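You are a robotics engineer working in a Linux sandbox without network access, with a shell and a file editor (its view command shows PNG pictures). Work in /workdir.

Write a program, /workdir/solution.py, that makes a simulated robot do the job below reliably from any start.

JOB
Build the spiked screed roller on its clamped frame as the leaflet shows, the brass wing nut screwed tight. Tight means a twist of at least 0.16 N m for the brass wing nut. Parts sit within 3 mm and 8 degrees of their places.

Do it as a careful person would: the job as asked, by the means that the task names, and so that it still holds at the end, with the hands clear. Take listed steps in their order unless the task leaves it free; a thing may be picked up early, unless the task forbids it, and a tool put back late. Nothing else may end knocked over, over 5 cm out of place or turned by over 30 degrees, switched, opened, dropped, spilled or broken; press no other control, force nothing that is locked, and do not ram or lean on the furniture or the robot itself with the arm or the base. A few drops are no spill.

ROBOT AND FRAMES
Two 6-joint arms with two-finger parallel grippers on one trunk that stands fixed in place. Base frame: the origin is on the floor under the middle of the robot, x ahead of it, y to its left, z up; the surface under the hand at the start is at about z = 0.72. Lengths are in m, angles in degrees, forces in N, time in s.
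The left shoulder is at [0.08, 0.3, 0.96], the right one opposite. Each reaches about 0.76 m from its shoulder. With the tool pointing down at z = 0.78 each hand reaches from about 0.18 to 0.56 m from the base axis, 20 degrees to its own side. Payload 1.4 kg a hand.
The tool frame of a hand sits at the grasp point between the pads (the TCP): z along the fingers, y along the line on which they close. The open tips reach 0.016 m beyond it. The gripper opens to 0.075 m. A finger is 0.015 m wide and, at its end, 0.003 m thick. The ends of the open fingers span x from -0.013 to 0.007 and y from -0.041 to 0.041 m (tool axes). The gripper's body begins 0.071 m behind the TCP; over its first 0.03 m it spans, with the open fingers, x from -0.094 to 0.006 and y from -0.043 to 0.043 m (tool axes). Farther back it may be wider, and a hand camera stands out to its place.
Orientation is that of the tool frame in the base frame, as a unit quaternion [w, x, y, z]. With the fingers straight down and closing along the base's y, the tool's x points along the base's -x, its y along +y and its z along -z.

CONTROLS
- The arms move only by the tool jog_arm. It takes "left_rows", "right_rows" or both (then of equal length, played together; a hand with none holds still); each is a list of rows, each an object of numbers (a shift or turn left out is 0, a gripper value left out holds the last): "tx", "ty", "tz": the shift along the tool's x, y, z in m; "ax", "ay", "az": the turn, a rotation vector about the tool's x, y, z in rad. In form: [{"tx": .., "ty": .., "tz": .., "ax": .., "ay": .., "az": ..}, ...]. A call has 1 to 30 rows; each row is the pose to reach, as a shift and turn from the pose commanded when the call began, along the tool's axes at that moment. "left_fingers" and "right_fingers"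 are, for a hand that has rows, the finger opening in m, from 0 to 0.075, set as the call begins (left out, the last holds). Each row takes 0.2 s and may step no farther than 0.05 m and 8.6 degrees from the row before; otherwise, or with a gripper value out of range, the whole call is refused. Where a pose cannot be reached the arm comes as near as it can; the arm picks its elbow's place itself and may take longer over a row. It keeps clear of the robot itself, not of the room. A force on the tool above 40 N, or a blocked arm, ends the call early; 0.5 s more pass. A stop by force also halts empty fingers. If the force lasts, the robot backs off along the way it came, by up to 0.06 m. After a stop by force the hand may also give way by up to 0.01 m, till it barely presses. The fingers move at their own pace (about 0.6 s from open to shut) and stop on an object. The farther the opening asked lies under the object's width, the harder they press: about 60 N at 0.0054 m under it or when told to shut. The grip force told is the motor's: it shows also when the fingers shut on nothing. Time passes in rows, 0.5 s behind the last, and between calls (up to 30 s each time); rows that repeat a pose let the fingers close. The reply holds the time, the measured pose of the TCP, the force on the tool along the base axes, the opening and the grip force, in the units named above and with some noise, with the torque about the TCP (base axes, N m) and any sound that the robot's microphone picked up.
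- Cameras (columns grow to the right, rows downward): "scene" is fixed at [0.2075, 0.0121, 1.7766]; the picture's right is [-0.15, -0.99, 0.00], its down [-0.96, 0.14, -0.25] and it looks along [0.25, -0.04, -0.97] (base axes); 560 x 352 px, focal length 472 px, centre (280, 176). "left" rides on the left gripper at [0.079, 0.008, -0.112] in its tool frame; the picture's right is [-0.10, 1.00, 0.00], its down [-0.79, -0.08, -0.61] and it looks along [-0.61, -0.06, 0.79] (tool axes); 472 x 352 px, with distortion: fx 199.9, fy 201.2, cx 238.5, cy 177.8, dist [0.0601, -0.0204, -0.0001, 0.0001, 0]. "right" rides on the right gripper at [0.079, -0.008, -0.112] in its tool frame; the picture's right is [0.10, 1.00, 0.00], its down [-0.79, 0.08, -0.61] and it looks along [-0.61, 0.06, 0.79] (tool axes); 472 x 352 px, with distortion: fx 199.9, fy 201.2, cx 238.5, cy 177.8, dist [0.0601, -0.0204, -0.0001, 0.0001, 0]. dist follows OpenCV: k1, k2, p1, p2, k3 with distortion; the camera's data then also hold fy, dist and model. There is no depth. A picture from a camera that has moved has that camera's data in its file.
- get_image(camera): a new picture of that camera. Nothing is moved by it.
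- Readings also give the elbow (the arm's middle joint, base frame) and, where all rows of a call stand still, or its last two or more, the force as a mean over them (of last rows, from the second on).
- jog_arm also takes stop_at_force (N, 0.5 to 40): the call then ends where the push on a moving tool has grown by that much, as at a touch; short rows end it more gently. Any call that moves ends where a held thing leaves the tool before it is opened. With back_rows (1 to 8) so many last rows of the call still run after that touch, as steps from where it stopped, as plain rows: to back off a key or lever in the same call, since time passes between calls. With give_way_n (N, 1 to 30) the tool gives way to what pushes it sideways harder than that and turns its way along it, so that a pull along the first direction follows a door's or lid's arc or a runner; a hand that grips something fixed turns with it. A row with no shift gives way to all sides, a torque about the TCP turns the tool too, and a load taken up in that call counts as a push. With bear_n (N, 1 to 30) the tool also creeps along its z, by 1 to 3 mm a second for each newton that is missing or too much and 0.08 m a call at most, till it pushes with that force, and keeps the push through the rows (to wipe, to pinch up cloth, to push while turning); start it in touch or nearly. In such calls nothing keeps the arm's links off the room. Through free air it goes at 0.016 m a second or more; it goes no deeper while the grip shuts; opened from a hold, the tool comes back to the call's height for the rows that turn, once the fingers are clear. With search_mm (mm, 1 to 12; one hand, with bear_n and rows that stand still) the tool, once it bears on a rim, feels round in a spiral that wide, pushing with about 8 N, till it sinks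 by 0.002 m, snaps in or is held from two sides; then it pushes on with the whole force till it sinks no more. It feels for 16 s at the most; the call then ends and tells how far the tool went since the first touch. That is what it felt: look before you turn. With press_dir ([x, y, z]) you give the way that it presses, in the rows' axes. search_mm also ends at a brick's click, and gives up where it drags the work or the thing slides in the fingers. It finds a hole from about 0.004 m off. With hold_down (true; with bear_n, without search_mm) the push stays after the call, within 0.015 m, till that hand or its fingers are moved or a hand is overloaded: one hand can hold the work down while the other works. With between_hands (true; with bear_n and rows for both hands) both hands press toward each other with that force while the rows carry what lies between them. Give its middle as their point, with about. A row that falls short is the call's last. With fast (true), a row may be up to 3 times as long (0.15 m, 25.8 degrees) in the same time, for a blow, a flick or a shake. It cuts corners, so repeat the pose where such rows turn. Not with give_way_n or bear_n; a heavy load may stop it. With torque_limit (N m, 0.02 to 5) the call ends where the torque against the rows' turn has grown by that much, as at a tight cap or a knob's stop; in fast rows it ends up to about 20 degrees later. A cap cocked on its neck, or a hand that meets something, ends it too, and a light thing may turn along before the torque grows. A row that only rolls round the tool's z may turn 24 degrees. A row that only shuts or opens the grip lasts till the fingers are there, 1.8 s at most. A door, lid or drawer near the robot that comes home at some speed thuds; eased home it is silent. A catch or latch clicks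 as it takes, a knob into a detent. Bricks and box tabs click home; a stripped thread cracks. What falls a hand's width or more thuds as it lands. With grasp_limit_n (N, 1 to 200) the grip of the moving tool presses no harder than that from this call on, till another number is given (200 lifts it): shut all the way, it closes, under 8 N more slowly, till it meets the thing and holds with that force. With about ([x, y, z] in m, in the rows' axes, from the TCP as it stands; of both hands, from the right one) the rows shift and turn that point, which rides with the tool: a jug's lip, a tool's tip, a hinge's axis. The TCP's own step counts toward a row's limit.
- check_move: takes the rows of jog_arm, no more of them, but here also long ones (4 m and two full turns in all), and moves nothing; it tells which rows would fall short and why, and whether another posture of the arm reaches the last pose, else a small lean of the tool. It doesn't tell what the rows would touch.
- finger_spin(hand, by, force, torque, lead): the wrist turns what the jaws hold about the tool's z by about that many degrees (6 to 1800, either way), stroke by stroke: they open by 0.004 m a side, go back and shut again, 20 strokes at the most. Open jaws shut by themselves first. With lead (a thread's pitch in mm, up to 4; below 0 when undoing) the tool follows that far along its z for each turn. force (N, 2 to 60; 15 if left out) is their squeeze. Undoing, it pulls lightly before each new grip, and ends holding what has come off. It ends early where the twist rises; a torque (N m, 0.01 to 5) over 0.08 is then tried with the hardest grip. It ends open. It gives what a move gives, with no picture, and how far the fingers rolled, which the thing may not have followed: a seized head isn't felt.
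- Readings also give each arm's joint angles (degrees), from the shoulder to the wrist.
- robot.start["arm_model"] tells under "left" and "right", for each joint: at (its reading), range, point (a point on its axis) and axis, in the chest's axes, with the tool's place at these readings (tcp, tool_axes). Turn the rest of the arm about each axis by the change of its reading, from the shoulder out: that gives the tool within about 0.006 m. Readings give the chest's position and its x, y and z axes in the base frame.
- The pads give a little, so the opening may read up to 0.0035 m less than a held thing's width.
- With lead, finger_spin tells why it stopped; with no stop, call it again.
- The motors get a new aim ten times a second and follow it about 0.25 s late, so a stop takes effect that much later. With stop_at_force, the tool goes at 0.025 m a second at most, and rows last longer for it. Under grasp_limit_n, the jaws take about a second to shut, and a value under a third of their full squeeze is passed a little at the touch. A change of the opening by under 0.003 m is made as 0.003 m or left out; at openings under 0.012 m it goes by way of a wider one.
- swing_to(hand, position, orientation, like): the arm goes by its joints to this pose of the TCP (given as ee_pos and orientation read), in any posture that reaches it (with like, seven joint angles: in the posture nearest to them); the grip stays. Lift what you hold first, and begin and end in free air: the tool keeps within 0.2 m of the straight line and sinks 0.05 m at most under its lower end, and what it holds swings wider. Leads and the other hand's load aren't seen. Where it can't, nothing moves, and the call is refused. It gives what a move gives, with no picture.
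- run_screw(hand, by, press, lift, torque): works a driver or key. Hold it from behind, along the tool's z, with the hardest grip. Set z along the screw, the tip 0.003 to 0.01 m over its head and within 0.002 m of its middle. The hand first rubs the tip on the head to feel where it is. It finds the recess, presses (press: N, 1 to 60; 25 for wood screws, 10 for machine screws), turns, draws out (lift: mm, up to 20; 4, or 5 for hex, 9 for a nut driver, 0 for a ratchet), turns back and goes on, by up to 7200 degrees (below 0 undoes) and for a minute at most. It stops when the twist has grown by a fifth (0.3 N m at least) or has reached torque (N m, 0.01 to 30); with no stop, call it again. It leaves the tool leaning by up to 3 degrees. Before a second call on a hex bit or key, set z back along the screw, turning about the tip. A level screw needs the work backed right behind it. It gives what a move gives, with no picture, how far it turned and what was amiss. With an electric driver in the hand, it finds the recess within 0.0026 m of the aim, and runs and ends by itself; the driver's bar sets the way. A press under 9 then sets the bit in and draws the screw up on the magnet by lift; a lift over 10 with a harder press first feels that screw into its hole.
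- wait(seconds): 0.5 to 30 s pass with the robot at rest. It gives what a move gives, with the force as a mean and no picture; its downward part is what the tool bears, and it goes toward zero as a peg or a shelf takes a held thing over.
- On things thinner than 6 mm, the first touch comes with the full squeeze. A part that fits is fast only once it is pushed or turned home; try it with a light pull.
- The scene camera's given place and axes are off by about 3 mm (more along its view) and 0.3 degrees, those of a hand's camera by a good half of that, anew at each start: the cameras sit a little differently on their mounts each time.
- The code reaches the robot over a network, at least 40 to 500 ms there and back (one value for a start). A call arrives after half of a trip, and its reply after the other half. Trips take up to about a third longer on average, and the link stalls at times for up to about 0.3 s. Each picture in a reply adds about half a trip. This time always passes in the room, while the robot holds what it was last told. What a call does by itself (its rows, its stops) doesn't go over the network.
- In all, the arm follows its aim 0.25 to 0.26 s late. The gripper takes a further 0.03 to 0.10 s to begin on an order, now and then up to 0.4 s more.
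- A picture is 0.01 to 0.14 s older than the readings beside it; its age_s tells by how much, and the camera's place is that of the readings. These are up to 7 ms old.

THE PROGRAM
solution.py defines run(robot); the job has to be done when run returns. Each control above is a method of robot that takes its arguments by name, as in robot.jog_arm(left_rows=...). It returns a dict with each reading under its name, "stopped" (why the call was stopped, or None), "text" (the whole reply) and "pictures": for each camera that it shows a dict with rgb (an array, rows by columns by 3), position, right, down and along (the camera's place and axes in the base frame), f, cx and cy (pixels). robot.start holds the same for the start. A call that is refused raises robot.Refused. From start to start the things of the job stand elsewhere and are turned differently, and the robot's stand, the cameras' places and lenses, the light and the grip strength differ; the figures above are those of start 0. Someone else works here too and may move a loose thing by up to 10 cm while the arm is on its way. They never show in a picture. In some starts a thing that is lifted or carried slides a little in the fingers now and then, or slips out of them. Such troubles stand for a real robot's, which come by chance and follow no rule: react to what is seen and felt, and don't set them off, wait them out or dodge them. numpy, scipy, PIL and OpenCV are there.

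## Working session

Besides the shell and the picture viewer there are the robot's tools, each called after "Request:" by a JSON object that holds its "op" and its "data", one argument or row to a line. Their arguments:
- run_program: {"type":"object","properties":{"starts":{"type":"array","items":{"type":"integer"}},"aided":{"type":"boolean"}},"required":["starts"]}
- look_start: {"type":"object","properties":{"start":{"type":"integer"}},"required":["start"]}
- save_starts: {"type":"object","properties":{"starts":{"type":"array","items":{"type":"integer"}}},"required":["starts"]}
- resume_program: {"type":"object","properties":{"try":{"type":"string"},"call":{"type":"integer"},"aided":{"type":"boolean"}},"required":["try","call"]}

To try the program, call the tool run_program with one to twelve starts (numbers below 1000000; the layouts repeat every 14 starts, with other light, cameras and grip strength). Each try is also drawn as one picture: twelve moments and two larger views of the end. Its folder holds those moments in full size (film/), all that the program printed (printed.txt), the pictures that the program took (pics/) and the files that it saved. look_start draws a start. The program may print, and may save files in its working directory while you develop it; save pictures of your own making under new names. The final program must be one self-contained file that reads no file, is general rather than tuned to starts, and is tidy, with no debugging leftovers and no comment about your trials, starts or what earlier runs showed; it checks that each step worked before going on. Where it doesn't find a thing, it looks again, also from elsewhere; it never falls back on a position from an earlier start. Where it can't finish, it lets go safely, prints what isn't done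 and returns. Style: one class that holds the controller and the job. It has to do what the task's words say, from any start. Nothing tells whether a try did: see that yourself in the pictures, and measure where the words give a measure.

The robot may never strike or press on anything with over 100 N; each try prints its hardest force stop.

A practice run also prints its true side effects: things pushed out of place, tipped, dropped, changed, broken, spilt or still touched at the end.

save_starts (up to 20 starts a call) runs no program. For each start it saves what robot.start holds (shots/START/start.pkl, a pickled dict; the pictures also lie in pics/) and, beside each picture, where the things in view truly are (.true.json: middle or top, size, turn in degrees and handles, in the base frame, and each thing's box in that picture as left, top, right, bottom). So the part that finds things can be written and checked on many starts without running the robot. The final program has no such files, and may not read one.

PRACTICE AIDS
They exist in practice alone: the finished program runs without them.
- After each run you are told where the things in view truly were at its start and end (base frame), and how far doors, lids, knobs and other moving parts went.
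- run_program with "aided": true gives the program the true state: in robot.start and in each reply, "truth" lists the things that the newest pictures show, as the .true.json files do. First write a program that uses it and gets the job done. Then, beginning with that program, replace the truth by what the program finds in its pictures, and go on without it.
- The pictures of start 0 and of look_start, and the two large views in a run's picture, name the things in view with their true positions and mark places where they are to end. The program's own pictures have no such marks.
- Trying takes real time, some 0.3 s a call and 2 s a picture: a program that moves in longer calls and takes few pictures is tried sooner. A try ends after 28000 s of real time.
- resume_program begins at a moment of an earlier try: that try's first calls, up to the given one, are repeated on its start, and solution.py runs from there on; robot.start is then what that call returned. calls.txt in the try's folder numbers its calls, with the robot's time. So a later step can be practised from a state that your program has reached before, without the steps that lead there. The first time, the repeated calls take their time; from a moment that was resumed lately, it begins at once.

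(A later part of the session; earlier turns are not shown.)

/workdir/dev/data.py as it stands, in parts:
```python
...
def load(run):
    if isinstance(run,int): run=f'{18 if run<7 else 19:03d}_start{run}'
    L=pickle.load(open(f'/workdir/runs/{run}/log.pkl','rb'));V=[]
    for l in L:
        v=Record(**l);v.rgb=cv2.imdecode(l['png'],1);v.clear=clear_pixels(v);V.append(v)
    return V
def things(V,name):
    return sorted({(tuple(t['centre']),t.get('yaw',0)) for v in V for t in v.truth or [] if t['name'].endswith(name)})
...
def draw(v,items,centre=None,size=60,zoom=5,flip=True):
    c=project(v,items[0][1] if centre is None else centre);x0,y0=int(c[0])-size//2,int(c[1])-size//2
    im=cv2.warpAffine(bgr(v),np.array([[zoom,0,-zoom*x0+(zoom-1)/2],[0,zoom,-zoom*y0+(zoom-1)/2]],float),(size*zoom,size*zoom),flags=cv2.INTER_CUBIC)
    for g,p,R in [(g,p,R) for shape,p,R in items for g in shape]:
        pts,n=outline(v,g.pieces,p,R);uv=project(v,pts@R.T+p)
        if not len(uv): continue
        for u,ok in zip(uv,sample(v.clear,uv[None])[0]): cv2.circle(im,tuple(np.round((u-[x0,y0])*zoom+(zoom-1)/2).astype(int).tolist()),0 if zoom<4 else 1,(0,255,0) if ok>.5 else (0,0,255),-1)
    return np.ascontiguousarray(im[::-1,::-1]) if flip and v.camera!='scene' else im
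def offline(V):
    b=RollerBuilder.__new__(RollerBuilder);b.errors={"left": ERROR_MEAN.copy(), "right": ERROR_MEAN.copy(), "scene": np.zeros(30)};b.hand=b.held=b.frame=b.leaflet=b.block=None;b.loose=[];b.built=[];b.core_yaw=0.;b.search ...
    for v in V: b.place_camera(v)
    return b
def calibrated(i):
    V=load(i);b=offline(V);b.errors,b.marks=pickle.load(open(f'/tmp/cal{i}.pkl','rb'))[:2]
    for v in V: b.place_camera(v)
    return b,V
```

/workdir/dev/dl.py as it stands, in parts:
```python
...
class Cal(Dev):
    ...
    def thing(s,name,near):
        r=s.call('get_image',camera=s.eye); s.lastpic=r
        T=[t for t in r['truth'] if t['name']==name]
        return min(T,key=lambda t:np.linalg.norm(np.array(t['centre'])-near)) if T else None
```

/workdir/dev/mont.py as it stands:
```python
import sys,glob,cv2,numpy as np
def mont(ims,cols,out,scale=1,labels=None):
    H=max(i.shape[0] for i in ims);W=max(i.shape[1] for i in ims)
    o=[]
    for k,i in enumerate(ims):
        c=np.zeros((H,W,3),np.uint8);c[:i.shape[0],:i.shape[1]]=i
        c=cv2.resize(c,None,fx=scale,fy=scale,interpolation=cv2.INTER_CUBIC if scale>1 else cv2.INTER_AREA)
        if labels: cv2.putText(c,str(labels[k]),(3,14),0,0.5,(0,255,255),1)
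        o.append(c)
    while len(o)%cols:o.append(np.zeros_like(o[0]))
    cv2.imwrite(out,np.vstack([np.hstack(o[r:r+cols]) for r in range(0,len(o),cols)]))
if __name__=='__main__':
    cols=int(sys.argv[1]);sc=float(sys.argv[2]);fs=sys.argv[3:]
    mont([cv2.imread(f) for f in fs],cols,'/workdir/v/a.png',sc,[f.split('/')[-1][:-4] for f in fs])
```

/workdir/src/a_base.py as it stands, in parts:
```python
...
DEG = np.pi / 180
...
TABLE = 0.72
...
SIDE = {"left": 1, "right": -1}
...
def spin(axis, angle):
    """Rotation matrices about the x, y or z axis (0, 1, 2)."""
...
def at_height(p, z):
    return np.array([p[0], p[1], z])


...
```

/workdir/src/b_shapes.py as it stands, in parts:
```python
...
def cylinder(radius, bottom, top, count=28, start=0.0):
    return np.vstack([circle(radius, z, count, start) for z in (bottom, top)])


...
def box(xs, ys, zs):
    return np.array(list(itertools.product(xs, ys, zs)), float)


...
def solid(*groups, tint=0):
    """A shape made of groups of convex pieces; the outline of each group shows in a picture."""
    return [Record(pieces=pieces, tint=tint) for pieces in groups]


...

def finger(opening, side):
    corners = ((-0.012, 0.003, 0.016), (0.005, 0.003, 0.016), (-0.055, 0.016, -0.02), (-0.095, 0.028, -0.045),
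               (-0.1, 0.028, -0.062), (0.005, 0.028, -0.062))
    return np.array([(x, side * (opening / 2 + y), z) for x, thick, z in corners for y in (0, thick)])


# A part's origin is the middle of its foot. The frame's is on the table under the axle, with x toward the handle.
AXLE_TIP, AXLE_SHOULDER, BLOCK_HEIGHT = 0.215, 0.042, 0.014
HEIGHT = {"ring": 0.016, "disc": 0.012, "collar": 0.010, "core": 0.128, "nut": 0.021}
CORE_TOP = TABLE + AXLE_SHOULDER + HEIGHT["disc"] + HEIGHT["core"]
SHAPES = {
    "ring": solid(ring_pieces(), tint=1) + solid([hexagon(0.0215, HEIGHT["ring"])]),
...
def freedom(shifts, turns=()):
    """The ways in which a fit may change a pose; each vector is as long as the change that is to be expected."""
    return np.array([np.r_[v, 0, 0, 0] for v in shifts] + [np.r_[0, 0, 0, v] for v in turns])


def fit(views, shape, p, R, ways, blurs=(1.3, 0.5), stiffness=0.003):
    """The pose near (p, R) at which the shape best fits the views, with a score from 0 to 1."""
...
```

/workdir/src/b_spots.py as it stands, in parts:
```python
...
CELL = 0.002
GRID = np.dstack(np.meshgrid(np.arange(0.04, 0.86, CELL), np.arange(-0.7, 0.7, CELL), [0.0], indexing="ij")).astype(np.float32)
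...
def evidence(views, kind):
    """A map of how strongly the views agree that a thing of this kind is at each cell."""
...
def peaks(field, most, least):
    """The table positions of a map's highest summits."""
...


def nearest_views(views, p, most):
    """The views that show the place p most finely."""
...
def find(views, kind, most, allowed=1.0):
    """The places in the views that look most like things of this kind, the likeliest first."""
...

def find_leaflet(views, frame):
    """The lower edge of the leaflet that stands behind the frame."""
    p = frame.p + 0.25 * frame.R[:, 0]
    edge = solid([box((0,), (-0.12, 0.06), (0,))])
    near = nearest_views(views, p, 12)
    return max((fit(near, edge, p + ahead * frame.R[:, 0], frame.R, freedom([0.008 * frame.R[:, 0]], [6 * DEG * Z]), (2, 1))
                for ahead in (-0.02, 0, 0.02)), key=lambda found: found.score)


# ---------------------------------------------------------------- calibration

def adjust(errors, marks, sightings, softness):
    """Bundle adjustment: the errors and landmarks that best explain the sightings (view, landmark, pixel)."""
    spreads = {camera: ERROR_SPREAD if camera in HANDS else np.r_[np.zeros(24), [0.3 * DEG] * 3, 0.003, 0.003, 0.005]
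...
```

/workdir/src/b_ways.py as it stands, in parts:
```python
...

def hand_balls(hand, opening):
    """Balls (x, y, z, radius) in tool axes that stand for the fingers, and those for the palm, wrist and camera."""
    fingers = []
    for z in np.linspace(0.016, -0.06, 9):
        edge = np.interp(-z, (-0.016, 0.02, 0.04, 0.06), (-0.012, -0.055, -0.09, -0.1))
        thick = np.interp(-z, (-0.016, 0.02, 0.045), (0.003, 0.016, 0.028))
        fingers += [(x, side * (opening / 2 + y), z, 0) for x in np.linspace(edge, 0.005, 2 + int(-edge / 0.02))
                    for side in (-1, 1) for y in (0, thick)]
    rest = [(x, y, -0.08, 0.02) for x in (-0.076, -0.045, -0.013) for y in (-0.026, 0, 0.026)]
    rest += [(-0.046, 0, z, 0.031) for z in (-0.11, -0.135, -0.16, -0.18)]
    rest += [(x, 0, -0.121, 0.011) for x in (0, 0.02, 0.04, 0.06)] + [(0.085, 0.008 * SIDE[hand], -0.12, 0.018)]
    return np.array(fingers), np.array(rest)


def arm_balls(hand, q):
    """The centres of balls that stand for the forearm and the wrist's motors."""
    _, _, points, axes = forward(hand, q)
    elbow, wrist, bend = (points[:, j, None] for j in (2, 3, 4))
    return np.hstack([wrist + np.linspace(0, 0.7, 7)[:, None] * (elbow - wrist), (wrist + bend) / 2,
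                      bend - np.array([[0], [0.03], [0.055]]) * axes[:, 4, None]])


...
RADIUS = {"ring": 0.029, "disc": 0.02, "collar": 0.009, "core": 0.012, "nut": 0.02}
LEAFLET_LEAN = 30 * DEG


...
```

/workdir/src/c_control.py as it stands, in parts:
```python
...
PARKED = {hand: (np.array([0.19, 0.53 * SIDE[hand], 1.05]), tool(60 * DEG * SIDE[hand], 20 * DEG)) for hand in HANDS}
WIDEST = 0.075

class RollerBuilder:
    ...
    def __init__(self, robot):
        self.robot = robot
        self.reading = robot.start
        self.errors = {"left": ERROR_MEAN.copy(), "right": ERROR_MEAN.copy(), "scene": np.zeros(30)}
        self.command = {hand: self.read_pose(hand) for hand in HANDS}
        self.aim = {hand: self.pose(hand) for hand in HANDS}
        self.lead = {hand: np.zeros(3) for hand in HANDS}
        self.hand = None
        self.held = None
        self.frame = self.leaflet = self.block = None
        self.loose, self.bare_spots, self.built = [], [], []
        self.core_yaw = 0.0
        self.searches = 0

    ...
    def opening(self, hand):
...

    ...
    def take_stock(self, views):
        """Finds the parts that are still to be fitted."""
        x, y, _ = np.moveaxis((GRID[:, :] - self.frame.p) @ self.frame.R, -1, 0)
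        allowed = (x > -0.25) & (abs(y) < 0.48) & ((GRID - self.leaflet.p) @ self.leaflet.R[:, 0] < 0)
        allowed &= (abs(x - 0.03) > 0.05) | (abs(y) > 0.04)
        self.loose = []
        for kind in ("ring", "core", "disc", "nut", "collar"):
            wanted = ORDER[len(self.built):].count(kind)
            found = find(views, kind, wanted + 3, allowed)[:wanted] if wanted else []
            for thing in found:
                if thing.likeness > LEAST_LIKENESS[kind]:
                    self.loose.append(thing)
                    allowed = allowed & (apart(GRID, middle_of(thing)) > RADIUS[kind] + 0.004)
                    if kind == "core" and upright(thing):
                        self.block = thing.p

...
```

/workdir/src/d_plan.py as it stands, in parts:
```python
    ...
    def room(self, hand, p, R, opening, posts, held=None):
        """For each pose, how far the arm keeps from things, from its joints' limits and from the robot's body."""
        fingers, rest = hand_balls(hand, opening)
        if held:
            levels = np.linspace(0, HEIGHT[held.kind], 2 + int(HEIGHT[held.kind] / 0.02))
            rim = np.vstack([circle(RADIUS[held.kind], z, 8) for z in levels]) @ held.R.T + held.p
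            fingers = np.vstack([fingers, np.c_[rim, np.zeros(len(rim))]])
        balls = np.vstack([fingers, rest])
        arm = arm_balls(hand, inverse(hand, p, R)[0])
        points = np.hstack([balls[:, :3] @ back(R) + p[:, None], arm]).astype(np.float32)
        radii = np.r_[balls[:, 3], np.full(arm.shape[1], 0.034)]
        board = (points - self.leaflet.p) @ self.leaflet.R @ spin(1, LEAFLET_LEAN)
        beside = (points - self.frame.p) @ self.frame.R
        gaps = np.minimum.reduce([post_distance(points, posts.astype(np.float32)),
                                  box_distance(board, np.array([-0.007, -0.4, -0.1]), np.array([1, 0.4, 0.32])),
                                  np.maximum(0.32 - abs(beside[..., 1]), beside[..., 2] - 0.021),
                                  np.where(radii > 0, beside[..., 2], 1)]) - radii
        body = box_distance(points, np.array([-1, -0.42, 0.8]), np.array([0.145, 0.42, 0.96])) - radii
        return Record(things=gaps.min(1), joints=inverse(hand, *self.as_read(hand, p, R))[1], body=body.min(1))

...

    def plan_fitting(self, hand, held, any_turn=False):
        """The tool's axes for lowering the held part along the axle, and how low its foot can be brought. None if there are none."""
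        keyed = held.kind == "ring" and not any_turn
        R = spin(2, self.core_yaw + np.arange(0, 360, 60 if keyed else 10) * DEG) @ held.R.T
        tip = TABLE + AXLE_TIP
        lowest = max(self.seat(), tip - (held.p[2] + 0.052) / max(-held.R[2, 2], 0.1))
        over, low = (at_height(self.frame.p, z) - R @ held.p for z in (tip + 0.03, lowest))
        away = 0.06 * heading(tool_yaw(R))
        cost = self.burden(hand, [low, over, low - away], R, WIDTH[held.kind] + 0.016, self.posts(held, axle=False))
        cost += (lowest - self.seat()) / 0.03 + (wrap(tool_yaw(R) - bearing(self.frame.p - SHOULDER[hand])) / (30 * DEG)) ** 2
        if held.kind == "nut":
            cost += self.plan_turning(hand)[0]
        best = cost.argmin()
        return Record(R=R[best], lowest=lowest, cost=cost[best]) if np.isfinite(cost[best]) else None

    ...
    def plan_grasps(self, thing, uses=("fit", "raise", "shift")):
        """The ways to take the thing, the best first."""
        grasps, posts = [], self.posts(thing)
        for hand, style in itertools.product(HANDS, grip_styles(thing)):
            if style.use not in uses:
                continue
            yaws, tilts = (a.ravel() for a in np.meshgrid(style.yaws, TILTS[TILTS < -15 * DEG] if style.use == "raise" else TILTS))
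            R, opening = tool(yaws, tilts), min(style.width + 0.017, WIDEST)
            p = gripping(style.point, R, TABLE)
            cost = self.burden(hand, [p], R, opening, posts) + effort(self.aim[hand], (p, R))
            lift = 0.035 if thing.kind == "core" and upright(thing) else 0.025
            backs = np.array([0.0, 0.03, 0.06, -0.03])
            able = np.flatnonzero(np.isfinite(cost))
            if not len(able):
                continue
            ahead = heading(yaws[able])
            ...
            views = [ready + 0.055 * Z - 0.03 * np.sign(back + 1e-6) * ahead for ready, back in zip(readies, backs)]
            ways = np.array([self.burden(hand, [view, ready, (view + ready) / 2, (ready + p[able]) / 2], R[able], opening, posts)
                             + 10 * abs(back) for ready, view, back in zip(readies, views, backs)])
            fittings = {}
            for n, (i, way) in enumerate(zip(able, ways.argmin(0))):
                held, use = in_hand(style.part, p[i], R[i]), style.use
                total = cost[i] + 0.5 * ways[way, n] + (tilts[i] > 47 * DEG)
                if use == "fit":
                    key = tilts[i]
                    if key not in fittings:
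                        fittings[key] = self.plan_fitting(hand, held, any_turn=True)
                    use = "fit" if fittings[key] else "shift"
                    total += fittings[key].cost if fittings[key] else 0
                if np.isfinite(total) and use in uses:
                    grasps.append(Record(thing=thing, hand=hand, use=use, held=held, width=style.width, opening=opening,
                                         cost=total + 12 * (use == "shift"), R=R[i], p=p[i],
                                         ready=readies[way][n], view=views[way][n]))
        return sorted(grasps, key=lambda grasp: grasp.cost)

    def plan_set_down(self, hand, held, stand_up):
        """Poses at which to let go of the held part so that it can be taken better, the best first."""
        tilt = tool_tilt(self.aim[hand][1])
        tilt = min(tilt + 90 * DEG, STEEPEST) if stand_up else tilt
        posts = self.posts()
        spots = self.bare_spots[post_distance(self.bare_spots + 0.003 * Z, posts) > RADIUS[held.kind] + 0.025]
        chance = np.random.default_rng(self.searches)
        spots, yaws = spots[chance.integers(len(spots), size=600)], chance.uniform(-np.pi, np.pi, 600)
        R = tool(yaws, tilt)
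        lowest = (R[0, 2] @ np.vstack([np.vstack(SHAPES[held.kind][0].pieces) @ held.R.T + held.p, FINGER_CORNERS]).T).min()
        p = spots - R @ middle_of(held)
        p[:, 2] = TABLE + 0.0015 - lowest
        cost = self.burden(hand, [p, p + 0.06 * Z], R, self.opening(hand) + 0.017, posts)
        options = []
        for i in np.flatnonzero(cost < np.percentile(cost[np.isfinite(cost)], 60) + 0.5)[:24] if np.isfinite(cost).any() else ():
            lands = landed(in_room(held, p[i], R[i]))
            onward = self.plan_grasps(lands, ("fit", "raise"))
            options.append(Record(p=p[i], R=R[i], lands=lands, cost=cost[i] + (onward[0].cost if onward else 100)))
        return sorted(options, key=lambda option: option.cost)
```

Request:
{"op": "run_program", "data": {
  "starts": [0],
  "aided": true
}}

```text
start 0: the program ran to its end; ended at 35 s after 31 calls; force stops 0; side effects: none; picture: runs/021_start0/film.png
truly, at the start (base frame, m): six-sided core middle [0.508, -0.156, 0.798], turned -96.0 degrees; spike ring middle [0.308, -0.086, 0.728], turned 174.0 degrees; spike ring middle [0.394, -0.1, 0.728], turned -7.0 degrees; spike ring middle [0.439, 0.061, 0.728], turned -27.0 degrees; spike ring middle [0.443, 0.186, 0.728], turned -119.0 degrees; spike ring middle [0.33, 0.232, 0.728], turned 45.0 degrees; spike ring middle [0.539, 0.131, 0.728], turned -2.0 degrees; spike ring middle [0.633, 0.009, 0.728], turned 121.0 degrees; spike ring middle [0.645, 0.155, 0.728], turned -83.0 degrees; end disc middle [0.574, -0.259, 0.726], turned 6.0 degrees; end disc middle [0.433, -0.184, 0.726], turned 179.0 degrees; steel collar middle [0.424, -0.308, 0.725], turned -45.0 degrees; brass wing nut middle [0.434, -0.378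, 0.728], turned 26.0 degrees; square walnut block middle [0.413, 0.342, 0.73], turned -91.0 degrees; short walnut block middle [0.343, 0.325, 0.73], turned -91.0 degrees; short walnut block middle [0.483, 0.325, 0.73], turned -89.0 degrees
truly, at the end (base frame, m): six-sided core middle [0.508, -0.156, 0.798], turned -96.0 degrees; spike ring middle [0.308, -0.086, 0.728], turned 174.0 degrees; spike ring middle [0.394, -0.1, 0.728], turned -7.0 degrees; spike ring middle [0.439, 0.061, 0.728], turned -27.0 degrees; spike ring middle [0.443, 0.186, 0.728], turned -119.0 degrees; spike ring middle [0.33, 0.232, 0.728], turned 45.0 degrees; spike ring middle [0.539, 0.131, 0.728], turned -2.0 degrees; spike ring middle [0.633, 0.009, 0.728], turned 121.0 degrees; spike ring middle [0.645, 0.155, 0.728], turned -83.0 degrees; end disc middle [0.574, -0.259, 0.726], turned 6.0 degrees; end disc middle [0.433, -0.184, 0.726], turned 179.0 degrees; steel collar middle [0.424, -0.308, 0.725], turned -45.0 degrees; brass wing nut middle [0.434, -0.378, 0.728], turned 26.0 degrees; peg block middle [0.508, -0.156, 0.74], turned -96.0 degrees; short walnut block middle [0.483, 0.325, 0.73], turned -89.0 degrees; roller leaflet middle [0.802, 0.026, 0.853], turned -91.0 degrees
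truly, parts that move: blue mailer left inner wall turns from 90 (shut) to 0 (open) degrees: -0 at the start, -0 to -0 on the way, -0 at the end; blue mailer left wall top turns from 90 (shut) to 0 (open) degrees: -0 at the start, -0 to -0 on the way, -0 at the end; blue mailer left outer wall turns from 90 (shut) to 0 (open) degrees: -0 at the start, -0 to -0 on the way, -0 at the end
True
```

```bash
cd /workdir && cat > /tmp/a.py <<'E'
exec(open('/workdir/dev/data.py').read())
V=load('021_start0');ims=[]
for v in V:
    p,R=v.other;sh=solid([finger(v.w,1)],[finger(v.w,-1)],[box((-.094,.006),(-.043,.043),(-.071,-.101))])
    ims.append(draw(v,[(sh,p,R)],centre=p+R@[-.03,0,-.05],size=180,zoom=3))
mont(ims,3,'/workdir/v/a.png');print(len(V))
E
python /tmp/a.py
```

```text
8
```

View /workdir/v/a.png

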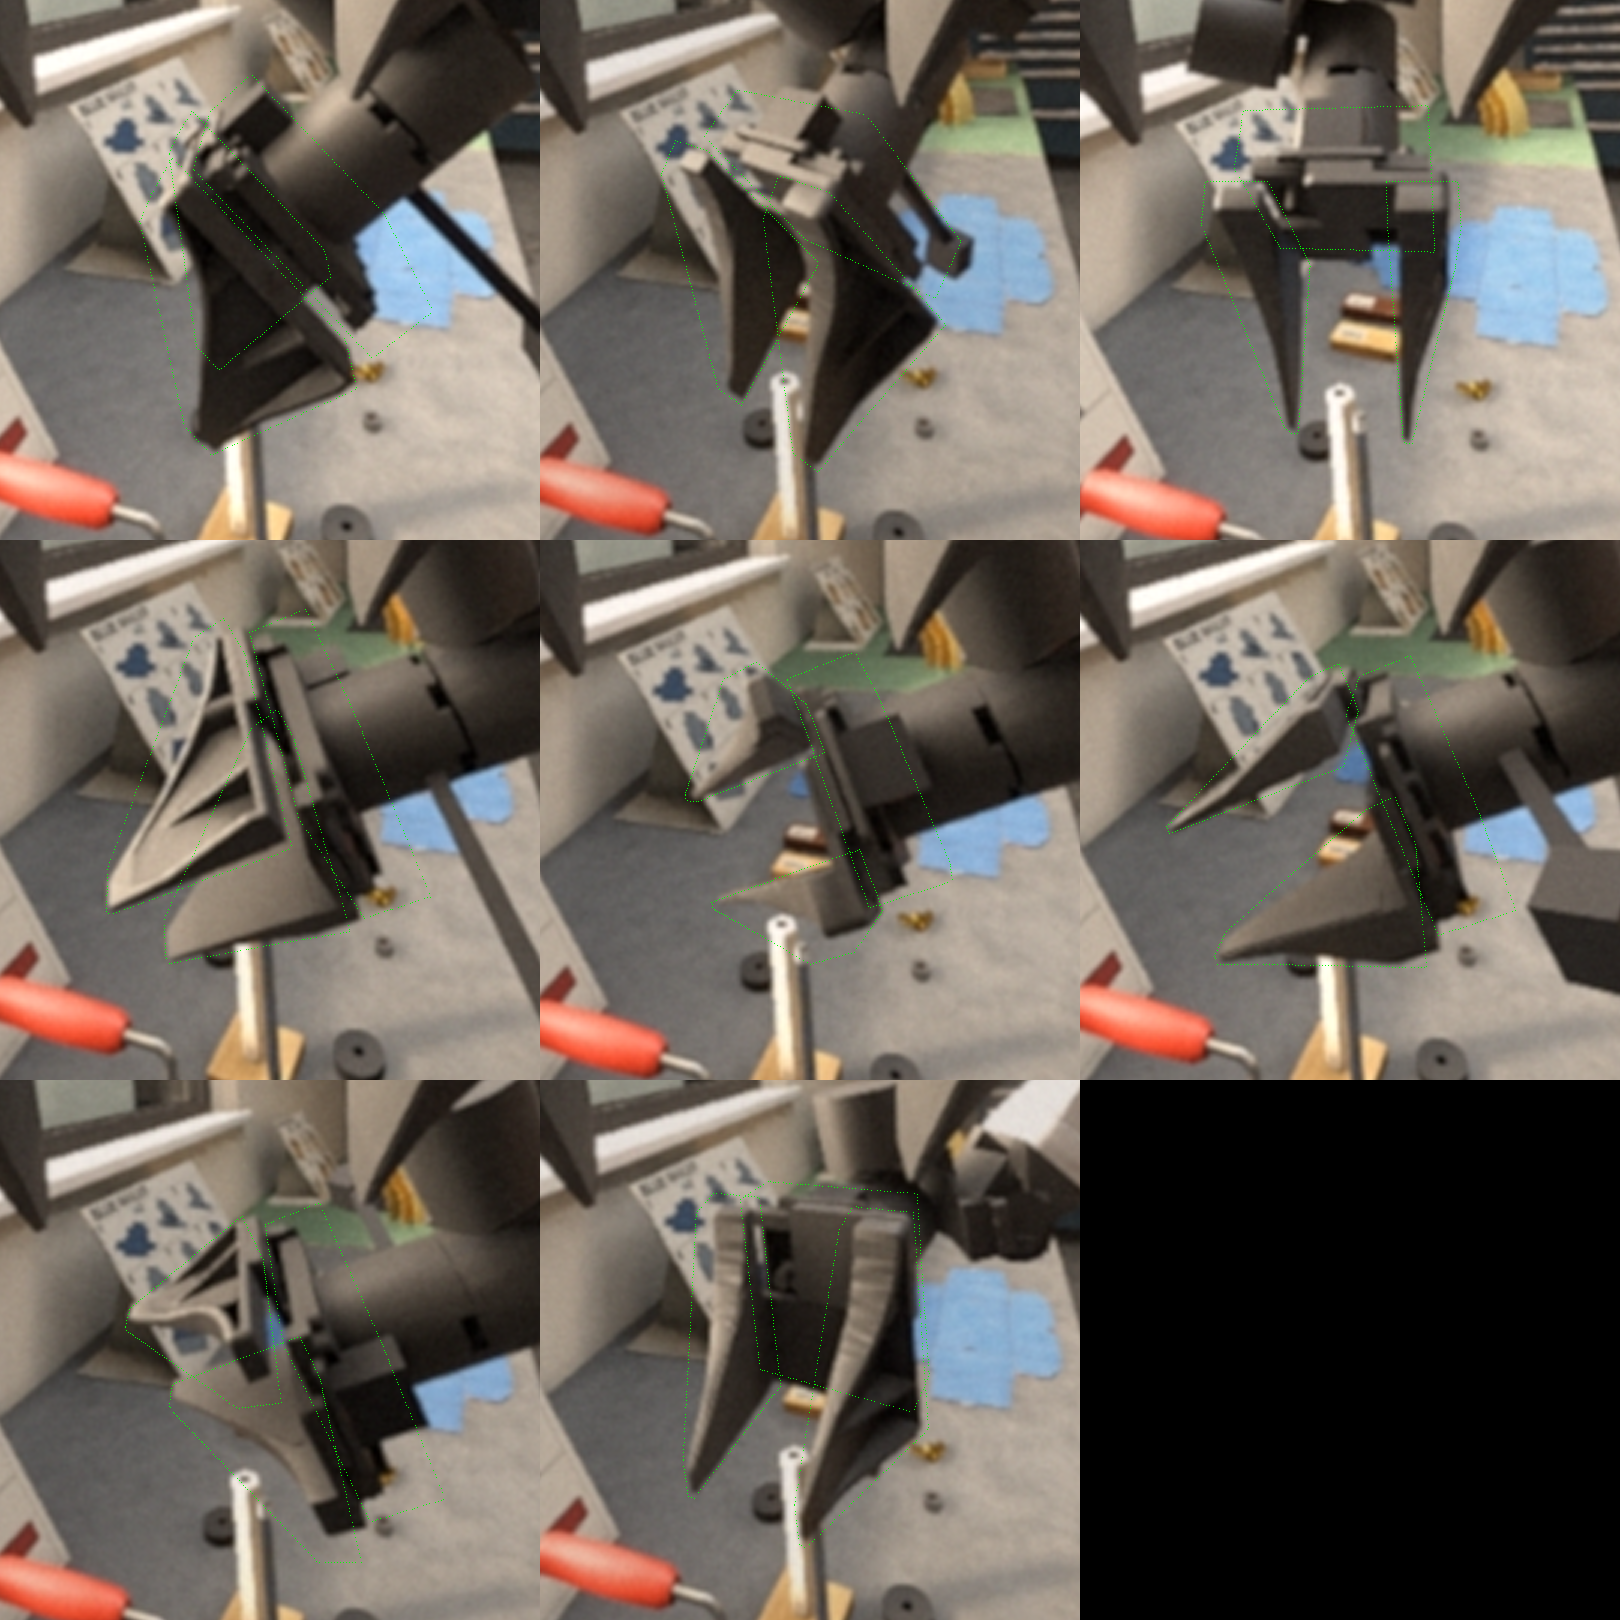

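```bash
cd /workdir && cat > /tmp/a.py <<'E'
exec(open('/workdir/dev/data.py').read())
V=load('021_start0');ims=[]
S=((.016,-.011,.003,.003),(-.004,-.03,.006,.011),(-.024,-.049,.01,.02),(-.04,-.071,.014,.026),(-.049,-.093,.015,.028),(-.061,-.093,.015,.028))
def fing(w,s):
    L=[np.array([(x,s*(w/2+y),z) for x,t in ((e,t0),(.005,t1)) for y in (0,t)]) for z,e,t0,t1 in S]
    return [np.vstack(a) for a in zip(L,L[1:])]
for v in V:
    p,R=v.other;sh=solid(fing(v.w,1),fing(v.w,-1),[box((-.094,.004),(-.043,.043),(-.062,-.078)),box((-.094,-.07),(-.016,.016),(-.07,-.101)),cylinder(.029,-.07,-.19)+[-.044,0,0],box((.074,.1),(-.022,.006),(-.108,-.135))])
    ims.append(draw(v,[(sh,p,R)],centre=p+R@[-.015,0,-.06],size=200,zoom=4))
mont([ims[k] for k in (0,1,2,3,5,7)],3,'/workdir/v/a.png',.7);print(len(V))
E
python /tmp/a.py
```

```text
8
```

View /workdir/v/a.png

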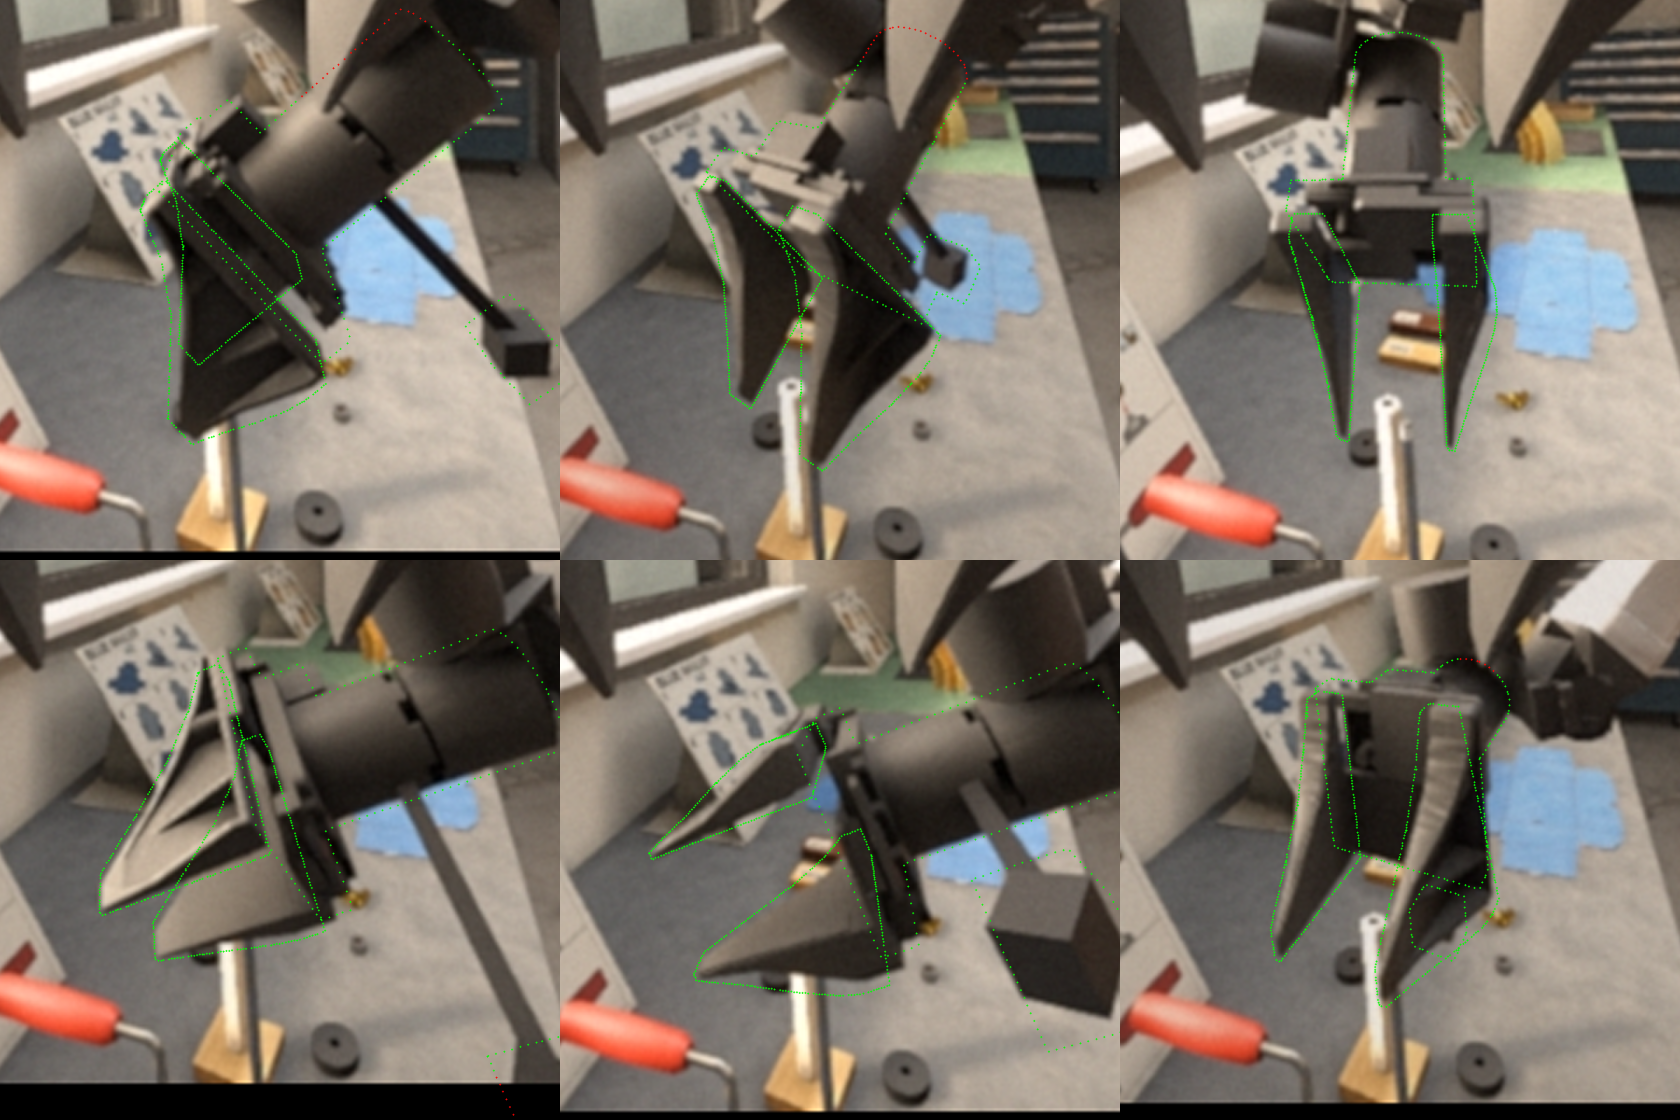

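```bash
cd /workdir && python - <<'E'
s=open('src/b_shapes.py').read()
a=s.index('def finger');b=s.index("# A part's origin")
s=s[:a]+'''def finger(opening, side):
    """Points on a finger in tool axes. It is a wedge, flat toward the camera and thickest on that side."""
    z = np.array([0.016, 0.006, -0.004, -0.014, -0.024, -0.033, -0.041, -0.049, -0.061])[:, None]
    edge, thin, thick = (np.interp(-z, (-0.016, 0.024, 0.04, 0.049), values) for values in
                         ((-0.012, -0.049, -0.071, -0.094), (0.003, 0.01, 0.014, 0.015), (0.003, 0.02, 0.026, 0.028)))
    share = np.linspace(0, 1, 5)
    return np.vstack([np.dstack(np.broadcast_arrays(edge + share * (0.005 - edge), side * (opening / 2 + y), z)).reshape(-1, 3)
                      for y in (0, thin + share * (thick - thin))])


'''+s[b:]
open('src/b_shapes.py','w').write(s)
s=open('src/b_ways.py').read()
a=s.index('def hand_balls');b=s.index("def arm_balls")
s=s[:a]+'''def hand_balls(hand, opening):
    """Balls (x, y, z, radius) in tool axes that stand for the fingers, palm, wrist and camera."""
    balls = [(*point, 0) for side in (-1, 1) for point in finger(opening, side)]
    balls += [(x, y, -0.07, 0.009) for x in np.linspace(-0.087, -0.003, 6) for y in np.linspace(-0.036, 0.036, 5)]
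    balls += [(-0.08, 0, -0.088, 0.019)] + [(-0.044, 0, z, 0.031) for z in (-0.1, -0.12, -0.14, -0.16, -0.18)]
    balls += [(x, 0, -0.121, 0.009) for x in (0, 0.02, 0.04, 0.06)] + [(0.084, 0.008 * SIDE[hand], -0.119, 0.016)]
    return np.array(balls)


'''+s[b:]
s=s.replace('LEAFLET_LEAN = 30 * DEG\n','')
open('src/b_ways.py','w').write(s)
s=open('src/d_plan.py').read()
s=s.replace("fingers, rest = hand_balls(hand, opening)","balls = hand_balls(hand, opening)").replace("fingers = np.vstack([fingers, np.c_[rim, np.zeros(len(rim))]])\n        balls = np.vstack([fingers, rest])","balls = np.vstack([balls, np.c_[rim, np.zeros(len(rim))]])")
s=s.replace("np.array([-0.007, -0.4, -0.1]), np.array([1, 0.4, 0.32])","np.array([-0.007, -0.22, -0.1]), np.array([1, 0.22, 0.32])")
s=s.replace("np.maximum(0.32 - abs(beside[..., 1]), beside[..., 2] - 0.021)","np.maximum(self.cleared - abs(beside[..., 1]), beside[..., 2] - 0.021)")
s=s.replace("style.width + 0.017","style.width + LEEWAY").replace("WIDTH[held.kind] + 0.016","WIDTH[held.kind] + LEEWAY").replace("self.opening(hand) + 0.017","self.opening(hand) + LEEWAY")
s=s.replace('''                    key = tilts[i]
                    if key not in fittings:
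                        fittings[key] = self.plan_fitting(hand, held, any_turn=True)''','''                    key = tilts[i], thing.kind == "ring" and round(yaws[i] / DEG) % 60
                    if key not in fittings:
                        fittings[key] = self.plan_fitting(hand, held)''')
s=s.replace(", any_turn=False","").replace('''        keyed = held.kind == "ring" and not any_turn
''','').replace("60 if keyed else 10",'60 if held.kind == "ring" else 10')
open('src/d_plan.py','w').write(s)
s=open('src/c_control.py').read()
s=s.replace("WIDEST = 0.075","WIDEST, LEEWAY = 0.075, 0.014").replace("        self.core_yaw = 0.0\n","        self.cleared = 0.3\n        self.core_yaw = 0.0\n")
s=s.replace('''                    self.loose.append(thing)
''','''                    self.loose.append(thing)
                    self.cleared = max(self.cleared, abs((thing.p - self.frame.p) @ self.frame.R[:, 1]) + 0.05)
''')
open('src/c_control.py','w').write(s)
s=open('src/b_spots.py').read()
a=s.index('def find_leaflet');b=s.index("# ---------------------------------------------------------------- calibration")
s=s[:a]+'''def find_leaflet(views, frame):
    """The middle of the lower edge of the leaflet that leans behind the frame."""
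    near = nearest_views(views, frame.p + 0.25 * frame.R[:, 0], 12)
    ways = freedom([0.008 * frame.R[:, 0]], [6 * DEG * Z])
    edge = max((fit(near, solid([box((0,), (-0.12, 0.06), (0,))]), frame.p + ahead * frame.R[:, 0], frame.R, ways, (2, 1))
                for ahead in (0.23, 0.25, 0.27)), key=lambda found: found.score)
    sides = solid(*([box((0,), (y,), (0, 0.12)) @ spin(1, LEAFLET_LEAN).T] for y in (-0.215, 0.215)))
    ways = freedom([0.012 * edge.R[:, 1]])
    return max((fit(near, sides, edge.p + aside * edge.R[:, 1], edge.R, ways, (2,)) for aside in np.arange(-0.18, 0.2, 0.03)),
               key=lambda found: found.score)


'''+s[b:]
open('src/b_spots.py','w').write(s)
s=open('src/b_shapes.py').read()
s=s.replace("AXLE_TIP, AXLE_SHOULDER, BLOCK_HEIGHT = 0.215, 0.042, 0.014","AXLE_TIP, AXLE_SHOULDER, BLOCK_HEIGHT, LEAFLET_LEAN = 0.215, 0.042, 0.014, 30 * DEG")
open('src/b_shapes.py','w').write(s)
s=open('dev/data.py').read().replace("b.core_yaw=0.;","b.core_yaw=0.;b.cleared=.3;")
open('dev/data.py','w').write(s)
E
cat > /tmp/a.py <<'E'
exec(open('/workdir/dev/data.py').read())
F=pickle.load(open('/tmp/frames.pkl','rb'))
for i in range(14):
    b,V=calibrated(i);f=Record(p=F[i][0],R=F[i][1]);l=find_leaflet(V,f)
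    print(i,((l.p-f.p)@f.R*1000)[:2].round(),'%.2f'%l.score,end=' | ')
ims=[]
for i in (6,7,8):
    b,V=calibrated(i);p=at_height(things(V,'brass wing nut')[0][0],TABLE);ev=evidence(V,'nut');print(p,[(q[:2],'%.2f'%ev[tuple(np.round((q-GRID[0,0])[:2]/CELL).astype(int))]) for q in peaks(ev,5,.05)])
    print([(f.p[:2],'%.2f'%f.score) for f in find(V,'nut',4)])
    ims+=[draw(v,[],centre=p+.008*Z,size=36,zoom=5) for v in nearest_views(V,p,8)]
mont(ims,8,'/workdir/v/a.png')
E
python /tmp/a.py
```

```text
0 [250.  73.] 0.46 | 1 [251. -49.] 0.62 | 2 [239. -58.] 0.49 | 3 [274.  73.] 0.52 | 4 [271.  35.] 0.46 | 5 [268.  25.] 0.53 | 6 [ 261. -151.] 0.55 | 7 [244. -73.] 0.55 | 8 [271.   5.] 0.56 | 9 [267. -52.] 0.47 | 10 [247. -60.] 0.49 | 11 [259.  23.] 0.50 | 12 [265. -39.] 0.56 | 13 [238.  81.] 0.48 | [ 0.33 -0.19  0.72] [(array([ 0.53, -0.31]), '0.22'), (array([ 0.33, -0.19]), '0.21'), (array([ 0.59, -0.31]), '0.18'), (array([ 0.6 , -0.38]), '0.17'), (array([0.62, 0.  ]), '0.15')]
[(array([ 0.53, -0.3 ]), '0.42'), (array([ 0.6 , -0.38]), '0.38'), (array([ 0.59, -0.3 ]), '0.35'), (array([ 0.32, -0.2 ]), '0.21')]
[ 0.43 -0.2   0.72] [(array([ 0.43, -0.2 ]), '0.25'), (array([0.34, 0.7 ]), '0.14'), (array([ 0.59, -0.41]), '0.13'), (array([ 0.53, -0.15]), '0.11'), (array([ 0.49, -0.15]), '0.11')]
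[(array([ 0.43, -0.21]), '0.41'), (array([ 0.59, -0.4 ]), '0.34'), (array([0.34, 0.7 ]), '0.21'), (array([ 0.54, -0.14]), '0.12')]
[ 0.57 -0.21  0.72] [(array([ 0.57, -0.22]), '0.30'), (array([ 0.54, -0.61]), '0.14'), (array([0.29, 0.46]), '0.12'), (array([0.31, 0.19]), '0.10'), (array([ 0.56, -0.7 ]), '0.10')]
[(array([ 0.56, -0.22]), '0.38'), (array([ 0.54, -0.6 ]), '0.33'), (array([0.29, 0.47]), '0.29'), (array([0.31, 0.2 ]), '0.20')]
```

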